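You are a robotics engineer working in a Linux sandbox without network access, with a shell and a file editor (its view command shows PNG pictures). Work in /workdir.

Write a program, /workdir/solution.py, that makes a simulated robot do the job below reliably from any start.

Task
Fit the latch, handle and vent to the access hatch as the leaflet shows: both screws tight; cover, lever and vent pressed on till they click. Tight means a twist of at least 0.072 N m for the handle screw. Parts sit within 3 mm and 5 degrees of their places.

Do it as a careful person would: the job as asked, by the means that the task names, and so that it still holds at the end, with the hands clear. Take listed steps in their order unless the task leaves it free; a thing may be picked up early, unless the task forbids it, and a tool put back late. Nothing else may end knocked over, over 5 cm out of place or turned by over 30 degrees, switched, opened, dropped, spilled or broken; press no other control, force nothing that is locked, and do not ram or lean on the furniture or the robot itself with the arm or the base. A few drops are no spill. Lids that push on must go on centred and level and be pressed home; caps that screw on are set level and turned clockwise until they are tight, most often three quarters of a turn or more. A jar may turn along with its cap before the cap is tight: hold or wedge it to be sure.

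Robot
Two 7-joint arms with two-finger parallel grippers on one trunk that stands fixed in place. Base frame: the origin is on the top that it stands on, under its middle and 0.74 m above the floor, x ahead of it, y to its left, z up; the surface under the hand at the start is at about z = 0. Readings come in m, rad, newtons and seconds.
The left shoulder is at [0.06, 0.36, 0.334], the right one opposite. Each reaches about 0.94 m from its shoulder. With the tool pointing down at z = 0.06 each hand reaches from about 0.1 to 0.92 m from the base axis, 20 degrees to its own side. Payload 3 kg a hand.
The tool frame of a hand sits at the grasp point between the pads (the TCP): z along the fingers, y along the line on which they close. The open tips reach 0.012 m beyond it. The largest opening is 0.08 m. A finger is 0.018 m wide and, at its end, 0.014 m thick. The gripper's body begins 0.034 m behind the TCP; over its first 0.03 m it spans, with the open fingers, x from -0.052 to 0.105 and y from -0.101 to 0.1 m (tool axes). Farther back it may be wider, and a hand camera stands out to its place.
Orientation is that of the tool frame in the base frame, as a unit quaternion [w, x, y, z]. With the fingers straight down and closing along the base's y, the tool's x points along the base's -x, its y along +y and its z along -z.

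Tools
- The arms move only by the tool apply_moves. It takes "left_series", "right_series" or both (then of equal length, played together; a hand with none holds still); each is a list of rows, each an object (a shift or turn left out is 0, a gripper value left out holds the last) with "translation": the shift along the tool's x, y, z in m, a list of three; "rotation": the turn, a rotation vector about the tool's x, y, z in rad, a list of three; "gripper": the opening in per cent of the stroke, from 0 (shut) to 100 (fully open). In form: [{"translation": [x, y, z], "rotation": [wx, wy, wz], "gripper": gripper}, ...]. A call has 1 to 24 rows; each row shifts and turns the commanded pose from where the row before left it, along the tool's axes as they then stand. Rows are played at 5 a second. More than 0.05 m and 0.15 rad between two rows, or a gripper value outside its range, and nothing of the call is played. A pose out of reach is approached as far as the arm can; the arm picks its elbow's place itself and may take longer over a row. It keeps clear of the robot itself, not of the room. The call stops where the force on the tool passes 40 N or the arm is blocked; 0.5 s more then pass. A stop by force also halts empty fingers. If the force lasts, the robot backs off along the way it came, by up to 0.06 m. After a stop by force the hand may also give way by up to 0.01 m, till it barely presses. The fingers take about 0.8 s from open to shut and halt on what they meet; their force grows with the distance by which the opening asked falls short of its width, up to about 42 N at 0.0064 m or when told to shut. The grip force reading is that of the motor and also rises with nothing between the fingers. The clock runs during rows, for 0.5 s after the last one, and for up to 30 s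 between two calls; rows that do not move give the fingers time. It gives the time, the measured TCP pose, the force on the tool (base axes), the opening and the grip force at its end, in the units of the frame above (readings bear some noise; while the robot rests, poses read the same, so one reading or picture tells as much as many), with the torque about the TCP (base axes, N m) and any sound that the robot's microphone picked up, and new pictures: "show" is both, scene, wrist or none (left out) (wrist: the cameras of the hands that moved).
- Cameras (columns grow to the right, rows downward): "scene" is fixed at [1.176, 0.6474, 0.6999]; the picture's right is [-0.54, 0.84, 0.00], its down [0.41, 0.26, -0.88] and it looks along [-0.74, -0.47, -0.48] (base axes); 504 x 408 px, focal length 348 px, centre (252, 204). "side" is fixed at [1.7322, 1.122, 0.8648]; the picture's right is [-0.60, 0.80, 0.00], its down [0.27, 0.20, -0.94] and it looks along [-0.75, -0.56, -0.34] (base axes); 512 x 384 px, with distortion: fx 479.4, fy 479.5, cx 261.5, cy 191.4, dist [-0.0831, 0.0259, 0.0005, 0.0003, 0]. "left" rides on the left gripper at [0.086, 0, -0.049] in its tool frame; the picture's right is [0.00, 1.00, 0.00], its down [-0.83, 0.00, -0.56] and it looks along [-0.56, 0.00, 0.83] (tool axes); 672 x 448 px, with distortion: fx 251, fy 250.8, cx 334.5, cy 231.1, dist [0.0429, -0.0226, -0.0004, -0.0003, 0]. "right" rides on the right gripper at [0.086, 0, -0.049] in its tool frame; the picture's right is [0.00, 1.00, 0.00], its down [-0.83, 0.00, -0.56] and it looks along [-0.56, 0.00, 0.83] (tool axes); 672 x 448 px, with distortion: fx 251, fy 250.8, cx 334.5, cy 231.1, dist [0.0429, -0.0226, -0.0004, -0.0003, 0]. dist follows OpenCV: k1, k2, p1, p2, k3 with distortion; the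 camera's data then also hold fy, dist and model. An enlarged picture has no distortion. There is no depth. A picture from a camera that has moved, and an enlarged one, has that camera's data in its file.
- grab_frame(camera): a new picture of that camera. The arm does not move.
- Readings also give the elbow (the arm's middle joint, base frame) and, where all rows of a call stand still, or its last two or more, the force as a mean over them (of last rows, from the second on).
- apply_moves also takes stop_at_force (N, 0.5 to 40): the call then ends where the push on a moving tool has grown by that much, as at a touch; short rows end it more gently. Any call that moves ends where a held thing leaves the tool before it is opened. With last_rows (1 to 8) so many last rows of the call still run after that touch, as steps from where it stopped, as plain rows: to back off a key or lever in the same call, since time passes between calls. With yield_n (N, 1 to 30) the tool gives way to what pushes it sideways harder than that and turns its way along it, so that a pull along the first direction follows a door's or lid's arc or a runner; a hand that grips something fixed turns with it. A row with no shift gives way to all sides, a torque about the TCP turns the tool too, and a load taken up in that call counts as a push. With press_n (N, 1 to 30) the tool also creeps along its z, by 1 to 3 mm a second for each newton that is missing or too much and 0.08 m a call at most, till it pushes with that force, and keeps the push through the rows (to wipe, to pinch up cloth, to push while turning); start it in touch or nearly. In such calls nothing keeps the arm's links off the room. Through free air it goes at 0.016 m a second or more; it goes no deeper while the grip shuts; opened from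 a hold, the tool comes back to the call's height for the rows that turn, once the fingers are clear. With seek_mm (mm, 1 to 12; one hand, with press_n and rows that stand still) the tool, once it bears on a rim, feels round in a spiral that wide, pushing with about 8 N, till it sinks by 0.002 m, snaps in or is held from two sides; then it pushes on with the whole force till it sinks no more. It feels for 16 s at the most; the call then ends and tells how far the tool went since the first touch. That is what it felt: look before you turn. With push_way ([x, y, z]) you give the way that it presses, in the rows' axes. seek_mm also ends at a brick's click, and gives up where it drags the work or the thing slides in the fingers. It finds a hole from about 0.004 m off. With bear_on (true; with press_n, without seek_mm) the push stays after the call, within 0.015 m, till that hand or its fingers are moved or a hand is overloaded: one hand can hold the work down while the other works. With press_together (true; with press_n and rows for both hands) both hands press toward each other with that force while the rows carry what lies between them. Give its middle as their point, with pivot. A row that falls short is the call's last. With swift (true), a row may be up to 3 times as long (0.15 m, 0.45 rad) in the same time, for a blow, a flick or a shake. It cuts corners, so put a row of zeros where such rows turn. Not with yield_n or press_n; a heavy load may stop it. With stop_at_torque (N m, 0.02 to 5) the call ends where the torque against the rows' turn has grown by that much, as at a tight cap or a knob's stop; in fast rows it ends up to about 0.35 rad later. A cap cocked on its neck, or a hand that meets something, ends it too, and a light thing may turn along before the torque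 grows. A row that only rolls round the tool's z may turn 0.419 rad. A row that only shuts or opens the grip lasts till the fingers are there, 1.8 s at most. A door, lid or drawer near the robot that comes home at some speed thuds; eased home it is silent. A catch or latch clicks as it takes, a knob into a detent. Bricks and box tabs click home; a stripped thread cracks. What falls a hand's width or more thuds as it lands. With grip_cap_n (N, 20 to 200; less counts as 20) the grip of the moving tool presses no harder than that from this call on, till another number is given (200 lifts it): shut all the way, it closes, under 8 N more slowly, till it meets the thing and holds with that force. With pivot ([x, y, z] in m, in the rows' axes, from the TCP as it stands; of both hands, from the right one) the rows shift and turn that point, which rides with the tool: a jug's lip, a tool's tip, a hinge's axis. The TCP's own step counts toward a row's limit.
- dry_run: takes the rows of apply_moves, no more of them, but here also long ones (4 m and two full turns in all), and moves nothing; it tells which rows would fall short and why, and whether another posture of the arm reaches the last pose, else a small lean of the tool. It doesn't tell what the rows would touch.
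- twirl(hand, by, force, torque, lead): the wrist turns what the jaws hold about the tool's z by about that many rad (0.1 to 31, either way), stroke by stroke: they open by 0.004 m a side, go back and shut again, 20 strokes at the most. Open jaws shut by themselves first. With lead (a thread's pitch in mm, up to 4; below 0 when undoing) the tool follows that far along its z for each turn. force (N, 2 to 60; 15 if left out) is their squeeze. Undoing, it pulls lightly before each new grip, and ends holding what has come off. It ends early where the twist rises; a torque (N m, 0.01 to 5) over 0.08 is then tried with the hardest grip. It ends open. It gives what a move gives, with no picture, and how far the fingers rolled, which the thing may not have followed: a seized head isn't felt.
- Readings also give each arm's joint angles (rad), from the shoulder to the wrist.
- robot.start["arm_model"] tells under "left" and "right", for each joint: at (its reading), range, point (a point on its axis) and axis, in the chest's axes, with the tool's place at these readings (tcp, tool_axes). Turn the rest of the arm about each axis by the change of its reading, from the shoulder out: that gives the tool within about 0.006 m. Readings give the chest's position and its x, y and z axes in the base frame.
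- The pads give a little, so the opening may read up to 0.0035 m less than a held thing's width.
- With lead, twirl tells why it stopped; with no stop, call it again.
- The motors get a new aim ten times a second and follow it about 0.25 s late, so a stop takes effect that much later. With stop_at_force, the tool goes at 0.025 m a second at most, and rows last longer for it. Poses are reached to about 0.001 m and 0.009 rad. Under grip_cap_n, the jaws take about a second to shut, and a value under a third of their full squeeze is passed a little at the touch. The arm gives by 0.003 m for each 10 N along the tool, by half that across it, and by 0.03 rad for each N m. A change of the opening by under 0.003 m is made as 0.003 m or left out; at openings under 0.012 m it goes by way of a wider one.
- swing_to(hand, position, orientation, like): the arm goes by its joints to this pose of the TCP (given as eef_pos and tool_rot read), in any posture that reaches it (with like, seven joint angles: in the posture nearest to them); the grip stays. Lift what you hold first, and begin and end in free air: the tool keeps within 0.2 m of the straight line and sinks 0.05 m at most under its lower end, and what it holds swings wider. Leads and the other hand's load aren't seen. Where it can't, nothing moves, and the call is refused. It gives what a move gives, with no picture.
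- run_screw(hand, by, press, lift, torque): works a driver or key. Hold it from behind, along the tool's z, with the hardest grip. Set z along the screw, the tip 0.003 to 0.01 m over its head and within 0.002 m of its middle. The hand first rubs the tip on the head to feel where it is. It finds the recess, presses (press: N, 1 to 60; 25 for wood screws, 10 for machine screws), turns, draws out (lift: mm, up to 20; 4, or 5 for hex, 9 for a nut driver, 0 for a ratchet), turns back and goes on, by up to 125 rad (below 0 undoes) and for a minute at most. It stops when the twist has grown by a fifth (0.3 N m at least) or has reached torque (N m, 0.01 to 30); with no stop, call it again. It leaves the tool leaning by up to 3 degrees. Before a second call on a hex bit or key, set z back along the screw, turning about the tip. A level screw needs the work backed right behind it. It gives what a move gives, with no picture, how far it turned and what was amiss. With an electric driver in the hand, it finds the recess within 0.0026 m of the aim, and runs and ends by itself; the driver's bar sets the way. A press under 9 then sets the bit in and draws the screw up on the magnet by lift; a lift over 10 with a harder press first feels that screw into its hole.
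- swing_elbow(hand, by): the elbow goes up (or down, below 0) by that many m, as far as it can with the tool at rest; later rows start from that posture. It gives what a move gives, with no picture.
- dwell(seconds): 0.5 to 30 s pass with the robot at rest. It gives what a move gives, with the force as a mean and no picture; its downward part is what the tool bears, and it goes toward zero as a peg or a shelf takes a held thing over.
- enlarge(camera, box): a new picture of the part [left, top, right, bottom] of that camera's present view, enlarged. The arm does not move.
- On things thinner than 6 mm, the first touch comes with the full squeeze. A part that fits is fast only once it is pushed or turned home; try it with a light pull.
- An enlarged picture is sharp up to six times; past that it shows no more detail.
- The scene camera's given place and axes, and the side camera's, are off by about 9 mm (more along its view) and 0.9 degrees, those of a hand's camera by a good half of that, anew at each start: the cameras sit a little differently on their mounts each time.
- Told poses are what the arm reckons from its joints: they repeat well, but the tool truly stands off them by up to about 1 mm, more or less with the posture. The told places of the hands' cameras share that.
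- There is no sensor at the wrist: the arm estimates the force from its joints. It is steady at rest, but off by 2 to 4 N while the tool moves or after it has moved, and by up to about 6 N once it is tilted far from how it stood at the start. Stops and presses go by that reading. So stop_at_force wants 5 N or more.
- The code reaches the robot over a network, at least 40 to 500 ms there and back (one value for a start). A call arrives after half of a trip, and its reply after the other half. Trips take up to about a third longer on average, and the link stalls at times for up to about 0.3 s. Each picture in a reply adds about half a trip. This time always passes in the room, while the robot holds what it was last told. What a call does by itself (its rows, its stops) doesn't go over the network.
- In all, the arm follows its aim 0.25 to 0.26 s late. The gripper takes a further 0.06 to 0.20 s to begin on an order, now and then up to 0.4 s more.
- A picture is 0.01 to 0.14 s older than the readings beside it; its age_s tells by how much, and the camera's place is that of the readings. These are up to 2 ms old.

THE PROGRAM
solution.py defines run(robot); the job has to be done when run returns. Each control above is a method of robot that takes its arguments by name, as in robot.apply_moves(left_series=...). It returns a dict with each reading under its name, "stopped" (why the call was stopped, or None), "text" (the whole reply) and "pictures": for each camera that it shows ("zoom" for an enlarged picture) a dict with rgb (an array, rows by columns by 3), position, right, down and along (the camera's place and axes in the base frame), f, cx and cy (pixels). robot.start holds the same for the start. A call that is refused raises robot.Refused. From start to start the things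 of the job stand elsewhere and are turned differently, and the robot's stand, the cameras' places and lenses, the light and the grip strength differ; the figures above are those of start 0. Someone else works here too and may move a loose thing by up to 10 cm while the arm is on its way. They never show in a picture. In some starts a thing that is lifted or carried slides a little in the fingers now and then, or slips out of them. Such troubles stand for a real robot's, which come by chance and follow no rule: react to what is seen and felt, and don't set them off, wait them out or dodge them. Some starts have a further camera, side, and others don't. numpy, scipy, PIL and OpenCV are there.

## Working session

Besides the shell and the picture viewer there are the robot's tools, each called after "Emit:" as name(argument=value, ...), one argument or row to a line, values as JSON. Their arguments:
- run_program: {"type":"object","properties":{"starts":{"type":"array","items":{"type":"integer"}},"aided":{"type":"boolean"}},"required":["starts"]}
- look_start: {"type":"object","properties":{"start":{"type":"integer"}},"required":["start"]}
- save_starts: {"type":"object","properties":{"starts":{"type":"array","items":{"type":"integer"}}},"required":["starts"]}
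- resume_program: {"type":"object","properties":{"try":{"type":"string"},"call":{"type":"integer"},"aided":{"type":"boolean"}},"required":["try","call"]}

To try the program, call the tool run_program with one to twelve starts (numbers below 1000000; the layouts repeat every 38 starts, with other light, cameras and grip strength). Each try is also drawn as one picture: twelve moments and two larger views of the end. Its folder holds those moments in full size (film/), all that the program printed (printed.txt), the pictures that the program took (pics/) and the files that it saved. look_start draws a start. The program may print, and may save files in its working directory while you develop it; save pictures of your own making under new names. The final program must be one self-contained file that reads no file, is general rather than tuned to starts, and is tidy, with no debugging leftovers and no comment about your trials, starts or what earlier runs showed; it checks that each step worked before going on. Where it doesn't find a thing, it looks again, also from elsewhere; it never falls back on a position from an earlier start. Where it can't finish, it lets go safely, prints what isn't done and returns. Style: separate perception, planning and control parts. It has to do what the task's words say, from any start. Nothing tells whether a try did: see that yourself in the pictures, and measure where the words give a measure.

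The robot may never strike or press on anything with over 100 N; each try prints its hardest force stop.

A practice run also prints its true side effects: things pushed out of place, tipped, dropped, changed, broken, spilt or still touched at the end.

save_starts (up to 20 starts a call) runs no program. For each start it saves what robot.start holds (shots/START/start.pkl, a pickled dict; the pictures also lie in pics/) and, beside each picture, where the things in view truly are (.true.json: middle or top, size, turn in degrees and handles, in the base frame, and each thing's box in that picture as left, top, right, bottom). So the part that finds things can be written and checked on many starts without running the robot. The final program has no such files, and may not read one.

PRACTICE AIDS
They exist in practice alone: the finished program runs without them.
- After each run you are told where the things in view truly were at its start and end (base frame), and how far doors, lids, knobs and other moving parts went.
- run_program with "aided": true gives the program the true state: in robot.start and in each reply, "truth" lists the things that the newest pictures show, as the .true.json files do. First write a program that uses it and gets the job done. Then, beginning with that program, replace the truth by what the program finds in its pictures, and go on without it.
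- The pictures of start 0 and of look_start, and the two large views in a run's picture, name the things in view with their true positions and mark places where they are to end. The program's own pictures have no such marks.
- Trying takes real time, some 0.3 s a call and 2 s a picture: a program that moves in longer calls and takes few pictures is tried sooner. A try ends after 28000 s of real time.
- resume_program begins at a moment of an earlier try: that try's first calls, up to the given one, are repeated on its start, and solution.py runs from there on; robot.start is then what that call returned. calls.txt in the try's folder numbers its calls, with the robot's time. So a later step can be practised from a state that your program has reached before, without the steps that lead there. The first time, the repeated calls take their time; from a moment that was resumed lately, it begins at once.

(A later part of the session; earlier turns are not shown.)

```bash
cd /workdir; wc -l src/*.py; cat src/j_job.py
```

```text
   127 src/a_geometry.py
    99 src/b_models.py
   186 src/b_parts.py
   246 src/c_perception.py
   337 src/c_search.py
   109 src/d_kinematics.py
   286 src/e_planning.py
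   216 src/f_choices.py
   297 src/f_moves.py
   153 src/g_control.py
   265 src/h_sight.py
   176 src/i_handling.py
   329 src/j_job.py
  2826 total


# ======================================================================================
# The job
# ======================================================================================

# How many millimetres short of home a part may be, and how many degrees askew: once it has entered
# its seat and only has to be pushed on, and when it is fitted. A screw is fitted when it stands in its hole.
ENTERED = {LATCH: (35, 7), SPINDLE: (5, 7), CASSETTE: (11, 25), PLATE: (1.5, 4), SCREW: (9, 12),
           COVER: (5, 7), LEVER: (12, 7), VENT: (8, 10)}
FITTED = {**ENTERED, LATCH: (1.5, 5), CASSETTE: (2.5, 8), COVER: (1.5, 3), LEVER: (2, 4), VENT: (1.5, 3)}
SCREWED_DOWN = {SCREW: (1.8, 12)}


class Job:
    ATTEMPTS = 7
    SNAP_FORCES = (20, 32)
    SCREW_TORQUE = 0.12
    # How many millimetres aside a part is aimed, try by try.
    AIMS = np.array([(0, 0), (0, 0), (0.9, 0), (-0.9, 0), (0, 0.9), (0, -0.9), (1.3, 1.3), (-1.3, -1.3), (1.3, -1.3), (-1.3, 1.3)])
    # For the parts that the fingertips press: the height to press at, and the opening to do it with.
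    PRESSED = {CASSETTE: (11.5 * MM, 17 * MM), COVER: (14.8 * MM, 30 * MM), VENT: (20.7 * MM, 20 * MM)}

    def __init__(self, robot):
        self.robot, self.world = robot, World()
        self.hands = [Hand(robot, side, self.world) for side in ("left", "right")]
        self.hand = self.sight = self.handling = None

    def steps(self):
        fitting = [(f"fit the {part.name}", functools.partial(self.fit, part)) for part in self.world.parts]
        cover = [part.kind for part in self.world.parts].index(COVER)
        return [("find the hatch and the parts", self.get_ready), *fitting[:cover],
                ("tighten the screws", self.tighten_screws), *fitting[cover:]]

    def get_ready(self):
        world = self.world
        world.bench = look_for_bench(self.hands)
        world.driver.pose = world.bench @ DRIVER_IN_HOLDER
        poses = [world.bench @ frame((x, y, 0.25), downward(0)) for x in (0, 0.25, 0.5) for y in (0, 0.1, 0.2)]
        idle, self.hand = sorted(self.hands[::-1], key=lambda hand: sum(len(hand.arm.postures(pose)) > 0 for pose in poses))
        idle.go(plan_rest(idle))
        self.sight = Sight(self.hand)
        self.handling = Handling(self.hand, self.sight)
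        self.sight.survey()

    # Fitting a part

    def fit(self, part):
        kind, pose = part.kind, self.look_at_seat(part)
        is_there = self.sits(part, pose, ENTERED)
        if kind in (COVER, LEVER, VENT) and (kind is LEVER or part.presses > 1) and not self.has_snapped():
            is_there = False
        if not is_there and not any(self.deliver(part) for _ in range(3)):
            raise Trouble(f"the {part.name} can't be turned the right way")
        if kind is LATCH:
            self.push_latch(part)
        elif kind in (COVER, VENT) or kind is CASSETTE and is_there and not self.sits(part, pose, FITTED):
            self.press(part)
        self.check(part)

    def has_snapped(self):
        return "snap" in self.world.sounds or "click" in self.world.sounds

    def sits(self, part, pose, limits):
        """Whether a part at that pose is in its seat, within the limits."""
        if pose is None:
            return False
        aside, out, angle = misfit(self.world, part, pose)
        return aside < 2.2 * MM and out < limits[part.kind][0] * MM and angle < limits[part.kind][1] * DEG

    def look_at_seat(self, part):
        """The pose of a part that may be at its seat, if it is seen there."""
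        if part.taken_from is None or self.handling.held is part or part.pose is not None and not is_near_seat(self.world, part):
            return None
        part.pose = self.sight.inspect(part)
        part.last_place = place_of(self.world.hatch.pose @ part.seat.home) if part.pose is None else None
        return part.pose

    def deliver(self, part):
        """Brings a part to its seat and lets go. Tells whether it can stay, as the lever may need another grip."""
        hand, reach = self.hand, self.handling.fetch(part)
        self.world.sounds, part.presses = "", 0
        self.insert(part, reach)
        can_stay = part.kind is not LEVER or holds_neck(inverse(hand.load[1])) and self.sits(part, hand.pose @ hand.load[1], ENTERED)
        if can_stay and part.kind is LEVER:
            self.snap_on(self.world.hatch.pose @ part.seat.home @ inverse(hand.load[1]))
        self.handling.let_go(reach.opening, [inverse(reach.tool) @ pose for pose in reach.out])
        return can_stay

    def align(self, part):
        """Measures the part in the fingers, and the seat from the same place."""
        world = self.world
        seat = apply(release_pose(world, part), part.kind.corners).mean(0)
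        size = (-0.035, 0.035) if part.kind is SCREW else (-0.055, 0.055)
        self.sight.measure_load(part)
        picture = self.hand.zoom(level_points(frame(seat * (1, 1, 0)), size, size, HATCH_TOP))
        self.sight.refit_hatch([picture], seat, anchor_of(world, part))

    def insert(self, part, reach):
        """Brings the held part into its seat. After a miss it looks again and aims a little aside."""
        hand, world, planned = self.hand, self.world, self.hand.load[1]
        goal = inverse(world.hatch.pose) @ reach.tool @ planned
        way = world.hatch.pose[:3, :3] @ part.seat.way
        across = axes_from(way, EY if abs(way[2]) else EZ)[:, :2] * MM

        def tool_at(offset):
            if has_shifted(part.kind, planned, hand.load[1], 4 * MM):
                raise Trouble(f"the {part.name} has slid in the fingers")
            return moved(world.hatch.pose @ goal @ inverse(hand.load[1]), offset)

        hand.go(*reach.over[::-1], reach.tool, *reach.out, without=[part])
        self.align(part)
        hand.glide(tool_at(-way))
        for aside in self.AIMS @ across.T:
            self.align(part)
            start, end, held = tool_at(aside - way), tool_at(aside), hand.load[1]
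            hand.glide(start)
            is_in = hand.feel_along(end, step=3 * MM) < 1.5 * MM or self.sits(part, hand.pose @ held, ENTERED)
            if is_in and part.kind is SCREW:
                # A screw that misses its hole swings in the fingers without any force to speak of.
                hand.glide(start, step=4 * MM)
                self.sight.measure_load(part)
                is_in = not has_shifted(SCREW, held, hand.load[1], 3 * MM) and hand.feel_along(end, step=3 * MM) < 1.5 * MM
            if is_in:
                return
            hand.glide(start, step=8 * MM)
        raise Trouble(f"the {part.name} does not go into its seat")

    def push_latch(self, latch):
        """Pushes the latch home by its faceplate, with a finger on either side of the bolt."""
        hand, world = self.hand, self.world
        home = world.hatch.pose @ latch.seat.home
        out = max((inverse(home) @ latch.pose)[1, 3], 0) + 8 * MM
        hand.set_opening(24 * MM)
        ends = [home @ frame((0, 69 * MM, 13.5 * MM), downward(yaw)) for yaw in (90 * DEG, -90 * DEG)]
        paths = [[moved(end, home[:3, 1] * out + EZ * 0.05), moved(end, home[:3, 1] * out), end] for end in ends]
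        above, before, end = hand.go_to_any(cheapest(hand.space(without=[latch]), hand.joints, [(0, p) for p in paths], 2))
        if hand.feel_along(before) < 2 * MM:
            hand.feel_along(end, step=3 * MM)
            latch.pose = home
        hand.glide(before, above)

    def snap_on(self, tool):
        """Pushes down past a pose of the tool, harder each time, till a part is heard to snap on."""
        for force in self.SNAP_FORCES:
            self.hand.glide(moved(tool, -EZ * 20 * MM), step=1.2 * MM, stop_at_force=force)
            if self.has_snapped():
                break
        self.hand.glide(self.hand.pose)

    def press(self, part):
        """Presses a part down with the fingertips, one of them on its highest side."""
        hand, world = self.hand, self.world
        height, opening = self.PRESSED[part.kind]
        top = world.hatch.pose @ part.seat.home @ shift(z=height + Grasps.TIP)
        hand.set_opening(opening)
        tools = [frame(place_of(top), downward(yaw_of(top) + yaw)) for yaw in np.arange(12) * 30 * DEG]
        room = hand.space(without=[part]).hand_gaps([moved(tool, EZ * 3 * MM) for tool in tools])
        options = [(10 * abs(tool[:3, 0] @ part.pose[:3, 2]), [moved(tool, EZ * 0.05), tool])
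                   for tool, gap in zip(tools, room) if gap > 0.5 * MM]
        above, tool = hand.go_to_any(cheapest(hand.space(without=[part]), hand.joints, options, 3))
        part.presses += 1
        if part.kind is CASSETTE:
            hand.feel_along(tool, step=2 * MM)
        elif hand.feel_along(moved(tool, EZ * 2 * MM)) < 12 * MM:
            self.snap_on(tool)
        hand.glide(above)
        part.pose = seated_like(world, part, part.pose)

    def check(self, part):
        """Looks whether the part is at home in its seat."""
        pose = self.sight.inspect(part)
        if pose is None:
            raise Trouble(f"the {part.name} is not at its seat")
        part.pose = pose
        if not self.sits(part, pose, FITTED):
            aside, out, angle = misfit(self.world, part, pose)
            raise Trouble(f"the {part.name} is {aside / MM:.1f} mm beside its seat, {out / MM:.1f} mm out of it "
                          f"and {angle / DEG:.0f} degrees askew")
        if part.kind in (COVER, LEVER, VENT) and not self.has_snapped():
            raise Trouble(f"the {part.name} was not heard to snap on")
        part.pose, part.fitted = pose if part.kind is SCREW else seated_like(self.world, part, pose), True

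    # The screws

    def tighten_screws(self):
        """Drives each screw home, puts the driver back, and looks whether the heads are down."""
        screws = [part for part in self.world.parts if part.kind is SCREW]
        for screw in screws:
            if not screw.fitted and not self.sits(screw, self.look_at_seat(screw), ENTERED):
                self.return_driver()
                self.fit(screw)
            screw.fitted = True
        for screw in screws:
            if not screw.is_tight:
                self.drive(screw)
        self.return_driver()
        for screw in screws:
            pose = self.look_at_seat(screw)
            screw.fitted, screw.is_tight = self.sits(screw, pose, ENTERED), screw.is_tight and self.sits(screw, pose, SCREWED_DOWN)
        if not all(screw.is_tight for screw in screws):
            raise Trouble("a screw is not tight")

    def take_driver(self):
        hand, driver = self.hand, self.world.driver
        upright = self.world.bench @ DRIVER_IN_HOLDER
        points = apply(upright, DRIVER.corners)
        pictures = self.sight.views(points[points[:, 2] > 0.08], 0.22, 45 * DEG, 2, without=[driver])
        fit = self.sight.match(driver, pictures, [upright @ turn(EZ, yaw * DEG) for yaw in range(-80, 81, 20)],
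                               spread(2, 2, 0.5, 2, 2, 8), 4 * MM, 2)
        if fit.score < 0.55:
            raise Trouble("the driver is not in its holder")
        driver.pose = fit.pose
        from_behind = grasps_of(DRIVER).poses[:, 2, 2] < -0.999
        transfer = best_transfer(Access(hand, DRIVER, driver.pose, 20 * MM, [driver], -0.08 * EZ, wanted=from_behind))
        if not transfer:
            raise Trouble("the hand can't get at the driver")
        self.handling.take(driver, transfer[1])

    def drive(self, screw):
        """Sets the bit over a screw and runs it in, till the twist rises with the head down."""
        hand, world, driver = self.hand, self.world, self.world.driver
        if self.handling.held is not driver:
            self.take_driver()

        def tool_at(yaw, height):
            return flat(*apply(screw.pose, SCREW_TOP) + EZ * height, yaw) @ inverse(hand.load[1])

        head, solids = apply(screw.pose, SCREW.corners), world.solids([screw])
        options = []
        for yaw in np.arange(12) * 30 * DEG:
            poses = [tool_at(yaw, 0.04), tool_at(yaw, -0.015)]
            if hand.space().hand_gaps(poses).min() > 15 * MM:
                options.append((3 * hidden(head, place_of(poses[1] @ hand.TOLD_MOUNT), solids).mean(), poses))
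        above = hand.go_to_any(cheapest(hand.space(), hand.joints, options, 3))[0]
        yaw = yaw_of(above @ hand.load[1])
        for height in (25 * MM, 14 * MM):
            self.sight.measure_load(driver)
            hand.glide(tool_at(yaw, height))
            if not self.sight.glance(screw, spread(1.5, 1.5, 0.3, 1, 1, 0)):
                hand.glide(above)
                screw.fitted = False
                raise Trouble(f"the {screw.name} is not where it was")
        hand.glide(tool_at(yaw, 5 * MM))
        reply = hand.read(self.robot.run_screw(hand=hand.side, by=120, press=10, lift=4, torque=self.SCREW_TORQUE))
        hand.aim, head_down = hand.pose, apply(world.hatch.pose @ screw.seat.home, SCREW_TOP)
        is_down = place_of(hand.pose @ hand.load[1])[2] < head_down[2] - 1.5 * MM
        hand.glide(moved(hand.pose, EZ * 0.045))
        # The hatch may have turned along in the end.
        self.sight.locate_hatch()
        screw.is_tight = "twist has grown" in (reply["stopped"] or "") and is_down
        screw.fitted = screw.is_tight
        if not screw.is_tight:
            raise Trouble(f"the {screw.name} did not get tight")
        screw.pose = seated_like(world, screw, screw.pose)

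    def return_driver(self):
        hand, world, driver = self.hand, self.world, self.world.driver
        if self.handling.held is not driver:
            return
        self.sight.measure_load(driver)
        for yaw in (0, 12, -12, 22, -22, 45, -45, 90, -90, 135, -135, 180):
            upright = DRIVER_IN_HOLDER @ turn(EZ, yaw * DEG)
            transfer = plan_leaving(hand, driver, world.bench @ upright, -0.072 * EZ)
            if transfer:
                break
        else:
            raise Trouble("the driver can't be got to its holder")
        reach = transfer[1]
        hand.go(*reach.over[::-1], reach.tool, *reach.out, without=[driver])
        for x, y in 2 * MM * self.AIMS:
            self.sight.measure_load(driver)
            tool = world.bench @ shift(x, y) @ upright @ inverse(hand.load[1])
            hand.glide(moved(tool, EZ * 0.072))
            if hand.feel_along(tool) < 4 * MM:
                return self.handling.let_go(reach.opening, [inverse(reach.tool) @ pose for pose in reach.out])
            hand.glide(moved(tool, EZ * 0.075))
        raise Trouble("the driver does not go into its holder")

    # Going on after trouble

    def recover(self, attempt):
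        """Gets the hand clear and brings what is known up to date, more thoroughly every other time."""
        hand, handling = self.hand, self.handling
        if handling is None:
            return
        handling.note_drop()
        hand.get_clear()
        if self.world.is_surveyed:
            self.sight.locate_hatch()
            if attempt % 2 and handling.held is None:
                self.sight.review()
            elif attempt % 2 and handling.held is not self.world.driver:
                handling.empty_hand()

    def insist(self, name, step):
        self.world.sounds = ""
        for attempt in range(self.ATTEMPTS):
            try:
                if attempt:
                    self.recover(attempt - 1)
                step()
                return True
            except (Trouble, self.robot.Refused) as trouble:
                print(f"Trouble while trying to {name}: {trouble}.")
        return False

    def withdraw(self):
        """Leaves the hand empty and clear of everything."""
        hand, handling = self.hand, self.handling
        if handling is not None:
            handling.note_drop()
            hand.get_clear()
            if handling.held is self.world.driver:
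                self.return_driver()
            elif handling.held is not None:
                handling.empty_hand()
            hand.get_clear()

    def run(self):
        steps = self.steps()
        while steps and self.insist(*steps[0]):
            steps.pop(0)
        self.insist("get the hand clear", self.withdraw)
        print("Not done: " + ", ".join(name for name, _ in steps) + "." if steps else "Done.")


def run(robot):
    Job(robot).run()
```

```bash
cd /workdir; cat src/i_handling.py
```

```text
# ======================================================================================
# Control: taking, putting down and making room
# ======================================================================================

class Handling:
    """Moves things about with one hand."""

    FIRM, GENTLE = 200, 25

    def __init__(self, hand, sight):
        self.hand, self.sight, self.world = hand, sight, hand.world
        self.held = None

    def take(self, thing, reach):
        hand, kind, planned = self.hand, thing.kind, thing.pose
        if not hand.open_wide(reach.out[-1]):
            hand.set_opening(reach.opening)
        hand.go(*reach.out[::-1], reach.tool, *reach.over, without=[thing])
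        if not self.sight.glance(thing, GLANCE_SPREAD):
            raise Trouble(f"the {thing.name} is not where it was")
        correction = thing.pose @ inverse(planned)
        way_in = [correction @ pose for pose in (*reach.out[::-1], reach.tool)]
        hand.set_opening(reach.opening)
        if hand.feel_along(*way_in[1:]) > 2 * MM:
            hand.glide(*way_in[-2::-1])
            raise Trouble(f"the fingers met something on their way to the {thing.name}")
        hand.grip(self.GENTLE if kind in (COVER, VENT) else self.FIRM)
        if hand.opening < 0.6 * grasps_of(kind).widths[reach.grasp] - 3 * MM and not reach.is_nudged or hand.opening < 1 * MM:
            hand.set_opening(reach.opening)
            hand.glide(*way_in[-2::-1])
            raise Trouble(f"the fingers missed the {thing.name}")
        unturned = inverse(hand.pose) @ thing.pose
        unturned[1, 3] -= apply(unturned, place_of(inverse(reach.held)))[1]
        thing.taken_from, thing.pose = thing.pose, None
        self.held, hand.load = thing, (kind, reach.held)
        tool = way_in[-1]
        if kind is LEVER and is_on_spindle(self.world, thing.taken_from):
            # Askew, the lever would take the spindle along.
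            tool = flat(*place_of(thing.taken_from), yaw_of(thing.taken_from)) @ inverse(reach.held)
            hand.glide(tool, step=4 * MM)
        hand.glide(*(moved(tool, place_of(pose) - place_of(reach.tool)) for pose in reach.over), step=8 * MM)
        self.sight.measure_load(thing, [blend(reach.held, unturned, share) for share in (0.5, 1)] if reach.is_nudged else ())

    def let_go(self, opening, way_out):
        """Opens the fingers and leaves by a way that is given as seen from the tool."""
        hand, thing, tool = self.hand, self.held, self.hand.aim
        thing.pose = hand.pose @ hand.load[1]
        self.held = hand.load = None
        hand.set_opening(opening)
        hand.glide(*(tool @ pose for pose in way_out), step=8 * MM)

    def put_down(self, places, anyhow=False):
        """Leaves the held part at the best of the places; anyhow, wherever it first touches there."""
        hand, part = self.hand, self.held
        for _ in range(3):
            reaches = plan_putting(hand, part, places)
            if not reaches:
                break
            reach, held = reaches[0], hand.load[1]
            hand.go(*reach.over[::-1], reach.tool, *reach.out, without=[part])
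            if not anyhow:
                self.sight.measure_load(part)
                if has_shifted(part.kind, held, hand.load[1], 2.5 * MM):
                    continue
            hand.glide(reach.over[0])
            if hand.feel_along(reach.tool) < 4 * MM or anyhow:
                return self.let_go(reach.opening, [inverse(reach.tool) @ pose for pose in reach.out])
            hand.glide(*reach.over)
            places = [place for place in places if np.linalg.norm(place[1][:2, 3] - (reach.tool @ held)[:2, 3]) > 0.03]
        raise Trouble(f"there is no place to put the {part.name} down")

    def empty_hand(self):
        """Gets rid of the held part, even if it is not known just how it sits in the fingers."""
        hand, part = self.hand, self.held
        with contextlib.suppress(Trouble):
            return self.put_down([(0, pose) for pose in stopovers(self.world, part)]
                                 + [(1 + rank, pose) for rank, pose in parking_places(self.world, part, [])], True)
        if not self.note_drop():
            hand.feel_along(frame((*hand.aim[:2, 3], 0), hand.aim[:3, :3]))
            self.let_go(min(hand.opening + 6 * MM, hand.FULL_OPENING), [inverse(hand.aim) @ moved(hand.aim, EZ * 0.06)])

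    def note_drop(self):
        """Tells whether the held thing has left the fingers, and if so, notes where to look for it."""
        hand, thing = self.hand, self.held
        if thing is None or hand.load is not None:
            return False
        self.held, thing.last_place = None, place_of(hand.pose)
        likely = [thing.taken_from] + ([self.world.hatch.pose @ thing.seat.home] if thing.seat else [])
        thing.pose = next((pose for pose in likely if np.linalg.norm((place_of(pose) - thing.last_place)[:2]) < 0.03), None)
        return True

    def park(self, part, keep_out):
        """Moves a loose part out of the way, if it can be reached, and tells whether it could."""
        self.sight.locate(part)
        places = list(parking_places(self.world, part, keep_out))
        reach = plan_fetch(self.hand, part, lambda: places)
        if reach:
            self.take(part, reach)
            self.put_down(places)
        return bool(reach)

    def drag_hatch(self, goal):
        """Slides the hatch over the bench by one of its walls, in as many strokes as that takes."""
        hand, world, lift = self.hand, self.world, EZ * 45 * MM
        for _ in range(6):
            distance, angle = difference(world.hatch.pose, goal)
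            if distance < 6 * MM and angle < 3 * DEG:
                return
            planned = world.hatch.pose
            drag = plan_drag(hand, hatch_path(planned, goal))
            if not drag:
                break
            tools, width, posture = drag
            hand.set_opening(width + 8 * MM)
            hand.go(moved(tools[0], lift), posture=posture)
            around = level_points(planned @ VENT_AXIS, (-0.04, 0.07), (-0.08, 0.04), HATCH_TOP)
            self.sight.refit_hatch([hand.zoom(around)], place_of(tools[0]))
            grasp = inverse(planned) @ tools[0]
            if hand.feel_along(world.hatch.pose @ grasp) < 2 * MM:
                hand.grip(self.FIRM)
                hand.glide(*tools[1:], step=5 * MM)
                world.move_hatch(flat(*(hand.pose @ inverse(grasp))[:2, 3], 0, yaw_of(hand.pose @ inverse(grasp))))
                hand.set_opening(width + 8 * MM)
            hand.glide(moved(hand.pose, lift), step=8 * MM)
            self.sight.locate_hatch()
        raise Trouble("the hatch could not be slid to where it is needed")

    def move_hatch(self, wishes=()):
        for path, in_the_way, keep_out in itertools.islice(plan_hatch_move(self.hand, wishes), 4):
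            if all(self.park(part, keep_out) for part in in_the_way):
                return self.drag_hatch(path[-1])
        raise Trouble("there is no room to move the hatch")

    def make_way(self, part, at_seat):
        """Moves what keeps the hand from a part, or from its seat."""
        hand, world = self.hand, self.world
        others = [other for other in world.loose() if other is not part]
        if at_seat:
            accesses, movable = [seat_accesses(hand, part, others)[0][1]], others
        elif part in world.riders():
            accesses, movable = sources(hand, part, others), others
        else:
            accesses, movable = sources(hand, part, [world.hatch, *world.riders(), *others]), [world.hatch, *others]
        rooms = [swept_by(reach, part.kind) for reach in some_reaches(accesses)]
        options = [(room, blockers_of(room, movable)) for room in rooms]
        for room, blockers in sorted(options, key=lambda option: len(option[1]) + 2 * (world.hatch in option[1]))[:4]:
            if blockers == [world.hatch]:
                return self.move_hatch([room for room, blockers in options if blockers == [world.hatch]])
            if blockers and all(self.park(other, room) for other in blockers if other is not world.hatch):
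                return
        raise Trouble(f"the hand can't get at the {part.name}" + "'s seat" * at_seat)

    def fetch(self, part):
        """Gets the part into the hand in a way that lets it go to its seat, and gives the reach there."""
        hand, world = self.hand, self.world
        for _ in range(9):
            if self.held is None:
                if not leaves_seats_free(world, world.hatch.pose[None]).all():
                    self.move_hatch()
                self.sight.locate(part)
            seat = Choice(seat_accesses(hand, part))
            stops = functools.cache(functools.partial(rank_stopovers, hand, part, seat))
            if self.held is None:
                is_open = bool(best_transfer(seat))
                reach = is_open and plan_fetch(hand, part, stops, seat)
                if not reach:
                    self.make_way(part, at_seat=not is_open)
                    continue
                self.take(part, reach)
            delivery = plan_delivery(hand, part)
            if delivery:
                return delivery
            self.put_down(stops())
        raise Trouble(f"the {part.name} could not be got into the right grip")
```

```bash
cd /workdir; cat src/h_sight.py
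```

```text
# ======================================================================================
# Control: looking
# ======================================================================================

def look_for_bench(hands):
    """Raises both hands, looks across the bench from there, and gives its rough pose."""
    for hand in hands:
        hand.glide(frame((*hand.pose[:2, 3], 0.46), hand.pose[:3, :3]), step=45 * MM)
    found = [(0.0, None)]
    for aside in (0, 25 * DEG, -25 * DEG, 55 * DEG, -55 * DEG):
        for hand in hands:
            place = place_of(plan_rest(hand))
            yaw = math.atan2(-place[1], 0.5 - place[0]) - aside * np.sign(place[1])
            hand.go(frame(place, downward(yaw, 5 * DEG)))
            picture = hand.wide_picture()
            found += [find_bench(picture, near) for _, near in sorted(yellow_places(picture), key=lambda b: -b[0])[:3]]
        score, bench = max(found, key=lambda item: item[0])
        if aside and score > 0.14:
            return bench
    raise Trouble("the bench with the driver was not found")


def level_points(pose, xs, ys, z):
    return apply(pose, [(x, y, z) for x in xs for y in ys])


class Sight:
    """Moves the camera of a hand about and keeps the world up to date with what it shows."""

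    PATCH = np.array([[-0.2, -0.11], [0.59, 0.31]])
    TILES = ((-0.06, 0.18), (0.19, 0.18), (0.44, 0.18), (0.44, -0.01), (0.19, -0.01), (-0.06, -0.01))
    # The merit of a fit that is believed where a thing is expected, and of one that ends a search.
    SURE, PLAIN = 0.55, 0.7

    def __init__(self, hand):
        self.hand, self.world = hand, hand.world

    def views(self, points, distance, slant, count=1, earlier=(), without=(), margin=12 * MM, azimuth=None):
        """Pictures of the points from so many sides."""
        pictures = []
        self.hand.open_wide()
        for _ in range(count):
            eyes = [place_of(picture.pose) for picture in (*earlier, *pictures)]
            self.hand.go_to_any(plan_views(self.hand, points, distance, slant, eyes, azimuth, without))
            pictures.append(self.hand.zoom(points, margin))
        return pictures

    def match(self, thing, pictures, poses, pose_spread, reach, restarts=0, pivot=None):
        shape = PLATE_IN_RECESS if thing.kind is PLATE and thing.fitted else thing.kind.shape
        return best_fit(pictures, shape, poses, pose_spread, reach, self.world.solids([thing]), restarts, pivot)

    # The whole bench

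    def tile_view(self, x, y, earlier):
        """A picture of one tile of the bench. A later one makes a point of what the earlier ones missed."""
        points = level_points(self.world.bench, x + np.linspace(-0.125, 0.125, 9), y + np.linspace(-0.095, 0.095, 7), 4 * MM)
        fixed = self.world.solids(self.world.parts)
        points = points[Solids(fixed + SURROUNDINGS.placed(self.world.bench)).distances(points).min(-1) > 0]
        if len(points) < 4:
            return []
        missed = [points[hidden(points, place_of(picture.pose), fixed)] for picture in earlier]
        try:
            return self.views(np.vstack([points] + 3 * missed), 0.33, (20 if earlier else 12) * DEG, 1, earlier)
        except Unreachable:
            return []

    def scan(self, earlier=None):
        """One more picture of each tile, added to its earlier ones."""
        return [before + self.tile_view(*tile, before) for tile, before in zip(self.TILES, earlier or [[]] * 6)]

    def survey(self):
        """Finds the hatch, the error of the camera's mount, the exact place of the holders, and the parts."""
        world, spindle = self.world, next(part for part in self.world.parts if part.kind is SPINDLE)
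        tiles = self.scan()
        world.hatch.pose = find_hatch(sum(tiles, []), world.bench, self.PATCH, world.shapes()).pose
        tiles = self.scan(tiles)
        far = sum(tiles, [])
        fit = calibrate(far, self.views(self.recess_points(), 0.16, 35 * DEG, 3), self.hand.mount, world.hatch.pose, [])
        if fit.score < 0.6:
            raise Trouble("the hatch was not found")
        world.hatch.pose = fit.pose
        world.bench = refine_bench(far, world.bench, [(HATCH.shape, fit.pose)]).pose
        world.driver.pose, spindle.pose = world.bench @ DRIVER_IN_HOLDER, world.bench @ SPINDLE_IN_HOLDER
        world.is_surveyed = True
        self.list_parts(far)

    def list_parts(self, pictures):
        """Finds the parts whose places are not known, the plainest first."""
        order = (VENT, COVER, PLATE, LATCH, CASSETTE, LEVER, SPINDLE, SCREW)
        for part in sorted((part for part in self.world.parts if part.pose is None), key=lambda p: order.index(p.kind)):
            fits = self.candidates(part, pictures, self.PATCH, False)
            part.pose = fits[0].pose if fits and fits[0].merit > 0.4 else None

    def review(self):
        """Looks over the whole bench again, for things that are no longer where they were."""
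        pictures = sum(self.scan(self.scan()), [])
        for part in self.world.loose():
            fit = self.match(part, pictures, [part.pose], LYING_SPREAD, 3 * MM)
            if fit.score < 0.35 and part.kind is not SPINDLE:
                part.pose = None
        self.list_parts(pictures)

    # The hatch

    def recess_points(self):
        return level_points(self.world.hatch.pose @ SPINDLE_AXIS, (-0.035, 0.035), (-0.035, 0.057), HATCH_TOP)

    def locate_hatch(self):
        """Checks the hatch's pose from above, and searches for it where it has gone."""
        world, hatch = self.world, self.world.hatch
        top = level_points(hatch.pose, (-0.125, 0.125), (-0.095, 0.095), HATCH_TOP)
        pictures = self.views(top, 0.3, 20 * DEG, 2, margin=0.04)
        fit = self.match(hatch, pictures, [hatch.pose], spread(4, 4, 0, 0, 0, 2), 6 * MM, 8)
        for attempt in range(3):
            if fit.score > 0.75:
                break
            pictures += sum(self.scan(), []) if attempt else []
            pose = find_hatch(pictures, world.bench, self.PATCH, world.shapes([hatch, *world.parts])).pose
            blockers = world.solids([hatch, *world.parts]) + [
                solid for part in world.riders() for solid in part.kind.shape.placed(pose @ inverse(hatch.pose) @ part.pose)]
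            fit = best_fit(pictures, HATCH.shape, [pose, hatch.pose], spread(4, 4, 0, 0, 0, 2), 6 * MM, blockers, 6)
        if fit.score < 0.55:
            raise Trouble("the hatch was not found")
        world.move_hatch(fit.pose)

    def refit_hatch(self, pictures, near, anchor=None):
        """Corrects the hatch's pose by what close pictures show around a place, of it or of a part on it."""
        hatch = self.world.hatch
        anchor = anchor or hatch
        fit = self.match(anchor, pictures, [anchor.pose], spread(1.5, 1.5, 0, 0, 0, 0.3), 3 * MM, 6, frame(near))
        if fit.count > 20:
            if fit.score < 0.5:
                raise Trouble(f"the {anchor.name} is not where it was")
            self.world.move_hatch(fit.pose @ inverse(anchor.pose) @ hatch.pose)

    # Loose parts

    def candidates(self, part, pictures, patch, thorough):
        world = self.world
        solids = Solids(world.solids([part]))

        def is_free(height):
            return lambda places: solids.distances(places + (height + 4 * MM) * EZ).min(-1) > 3 * MM

        def on_hatch(places):
            inside = is_inside(False, np.array([0.125, 0.095, 1]), apply(inverse(world.hatch.pose), places))
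            return inside & is_free(HATCH_TOP)(places)

        levels = [(0.0, (lambda places: True) if part.kind is LEVER else is_free(0.0))]
        if part.taken_from is not None:
            levels.append((HATCH_TOP, on_hatch))
        return search_part(part.kind, pictures, world.bench, patch, world.shapes([part]), levels, thorough)

    def confirm(self, part, pose):
        """Looks closely at a place where the part may be, and gives the best fit there."""
        kind, part.pose = part.kind, pose
        is_standing = kind is SPINDLE and abs(pose[2, 2]) > 0.9
        pictures = self.views(apply(pose, kind.corners), 0.14 + kind.radius, 28 * DEG, 2, without=[part])
        rests = [] if kind is LEVER or is_standing else resting_like(self.world, kind, pose)
        fits = [self.match(part, pictures, rests, LYING_SPREAD, 4 * MM, 3)] if rests else []
        if kind is LEVER and is_on_spindle(self.world, pose):
            rests = [drooping_like(self.world, pose)]
            fits = [self.match(part, pictures, rests, DROOPING_SPREAD, 3 * MM, 4, rests[0])]
            fits[0].merit += 0.1
        if not fits or fits[0].merit < self.PLAIN:
            fits.append(self.match(part, pictures, [pose], STANDING_SPREAD if is_standing else 0.6 * PROPPED_SPREAD,
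                                   4 * MM, 8))
            fits[-1].merit -= 0.08 * bool(rests)
        part.pose = None
        return max(fits, key=lambda fit: fit.merit)

    def search(self, part, pictures, patch):
        """Looks closely at the likeliest places that pictures of a patch show, and gives the fits there."""
        tried = []
        for thorough in (False, True):
            for fit in self.candidates(part, pictures, patch, thorough)[:3]:
                if fit.merit > 0.4 and all(has_shifted(part.kind, fit.pose, pose, 6 * MM) for pose in tried):
                    tried.append(fit.pose)
                    with contextlib.suppress(Unreachable):
                        yield self.confirm(part, fit.pose)
                    part.pose = None

    def locate(self, part):
        """Finds a part: where it was, else around there, else anywhere on the bench."""
        world, best = self.world, None
        if part.pose is not None:
            part.last_place = part.middle if part.last_place is None else part.last_place
            best = self.confirm(part, part.pose)
            if best.merit > self.SURE:
                part.pose, part.last_place = best.pose, None
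                return
        for wide in (False, True, True)[part.last_place is None:]:
            if wide:
                self.locate_hatch()
                pictures, patch = sum(self.scan(self.scan()), []), self.PATCH
            else:
                x, y, _ = apply(inverse(world.bench), part.last_place)
                patch = np.clip([(x - 0.13, y - 0.13), (x + 0.13, y + 0.13)], *self.PATCH)
                pictures = self.views(level_points(world.bench, *np.linspace(*patch, 6).T, 0.02), 0.3, 18 * DEG, 3)
            for fit in self.search(part, pictures, patch):
                best = fit if best is None or fit.merit > best.merit else best
                if best.merit > self.PLAIN:
                    break
            if best is not None and best.merit > (self.SURE if wide else self.PLAIN):
                part.pose, part.last_place = best.pose, None
                return
        raise Trouble(f"the {part.name} was not found")

    def glance(self, thing, pose_spread):
        """Corrects a thing's pose by one picture from where the hand is. Tells False if it is seen to be gone."""
        picture = self.hand.zoom(apply(thing.pose, thing.kind.corners), 8 * MM)
        fit = self.match(thing, [picture], [thing.pose], pose_spread, 3 * MM, 2)
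        if abs(fit.state[2]) > 1.5 * MM:
            fit = self.match(thing, [picture], [thing.pose], pose_spread * (3, 3, 1, 1, 1, 1), 3 * MM, 2)
        if fit.share > 0.3 and fit.score > 0.45:
            thing.pose = fit.pose
        return fit.share <= 0.3 or fit.score > 0.45

    # What the hand holds

    def measure_load(self, thing, guesses=()):
        """Measures how a thing sits between the fingers."""
        hand, (kind, held) = self.hand, self.hand.load
        picture = hand.zoom(apply(hand.pose @ held, kind.corners), 10 * MM, is_of_load=True)
        poses = [hand.pose @ guess for guess in (held, *guesses)]
        if kind is SCREW:
            fit = fit_held_screw(picture, poses, hand.pose[:3, 1], self.world.solids())
        else:
            fit = self.match(thing, [picture], poses, NUDGED_SPREAD if guesses else HELD_SPREAD[kind], 2.5 * MM, 4, hand.pose)
            if fit.score < 0.7:
                slid = self.match(thing, [picture], poses, SLID_SPREAD, 6 * MM, 24, hand.pose)
                fit = slid if slid.score > fit.score + 0.1 else fit
        if fit.score < 0.4:
            raise Trouble(f"the {thing.name} does not sit in the fingers as it should")
        hand.load = kind, inverse(hand.pose) @ fit.pose

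    # What has been fitted

    def inspect(self, part):
        """Looks at a part that was left at its seat. Gives its pose there, or None if it is not there."""
        world, kind = self.world, part.kind
        guess = world.hatch.pose @ part.seat.home if part.pose is None else part.pose
        home = seated_like(world, part, guess)
        points = apply(home, kind.corners)
        points = points[points[:, 2] > 0.05] if kind is not LATCH else points[kind.corners[:, 1] > 0.05]
        azimuths = [yaw_of(home) + turned * DEG for turned in (60, 120)] if kind is LATCH else [None, None]
        pictures = []
        for azimuth in azimuths:
            pictures += self.views(points, 0.13 + kind.radius, (45 if kind is LATCH else 32) * DEG, 1, pictures,
                                   [world.hatch, *world.riders()][kind is LATCH:], 25 * MM, azimuth)
        before, part.pose = part.pose, home
        try:
            self.refit_hatch(pictures, points.mean(0), world.hatch if kind is COVER else anchor_of(world, part))
        finally:
            home, part.pose = part.pose, before
        blockers = world.solids([part, world.hatch] if kind is CASSETTE else [part])
        fits = [best_fit(pictures, kind.shape, [home, guess], SEATED_SPREAD, 3 * MM, blockers, 2)]
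        if fits[0].score < self.PLAIN:
            fits.append(best_fit(pictures, kind.shape, [home, guess], COCKED_SPREAD, 5 * MM, blockers, 8))
            fits[-1].score -= 0.05
        # An empty hole looks like a screw that has sunk into it.
        fits = [fit for fit in fits if fit.score > 0.45 and misfit(world, part, fit.pose)[1] > -2.2 * MM]
        return max(fits, key=lambda fit: fit.score).pose if fits else None
```

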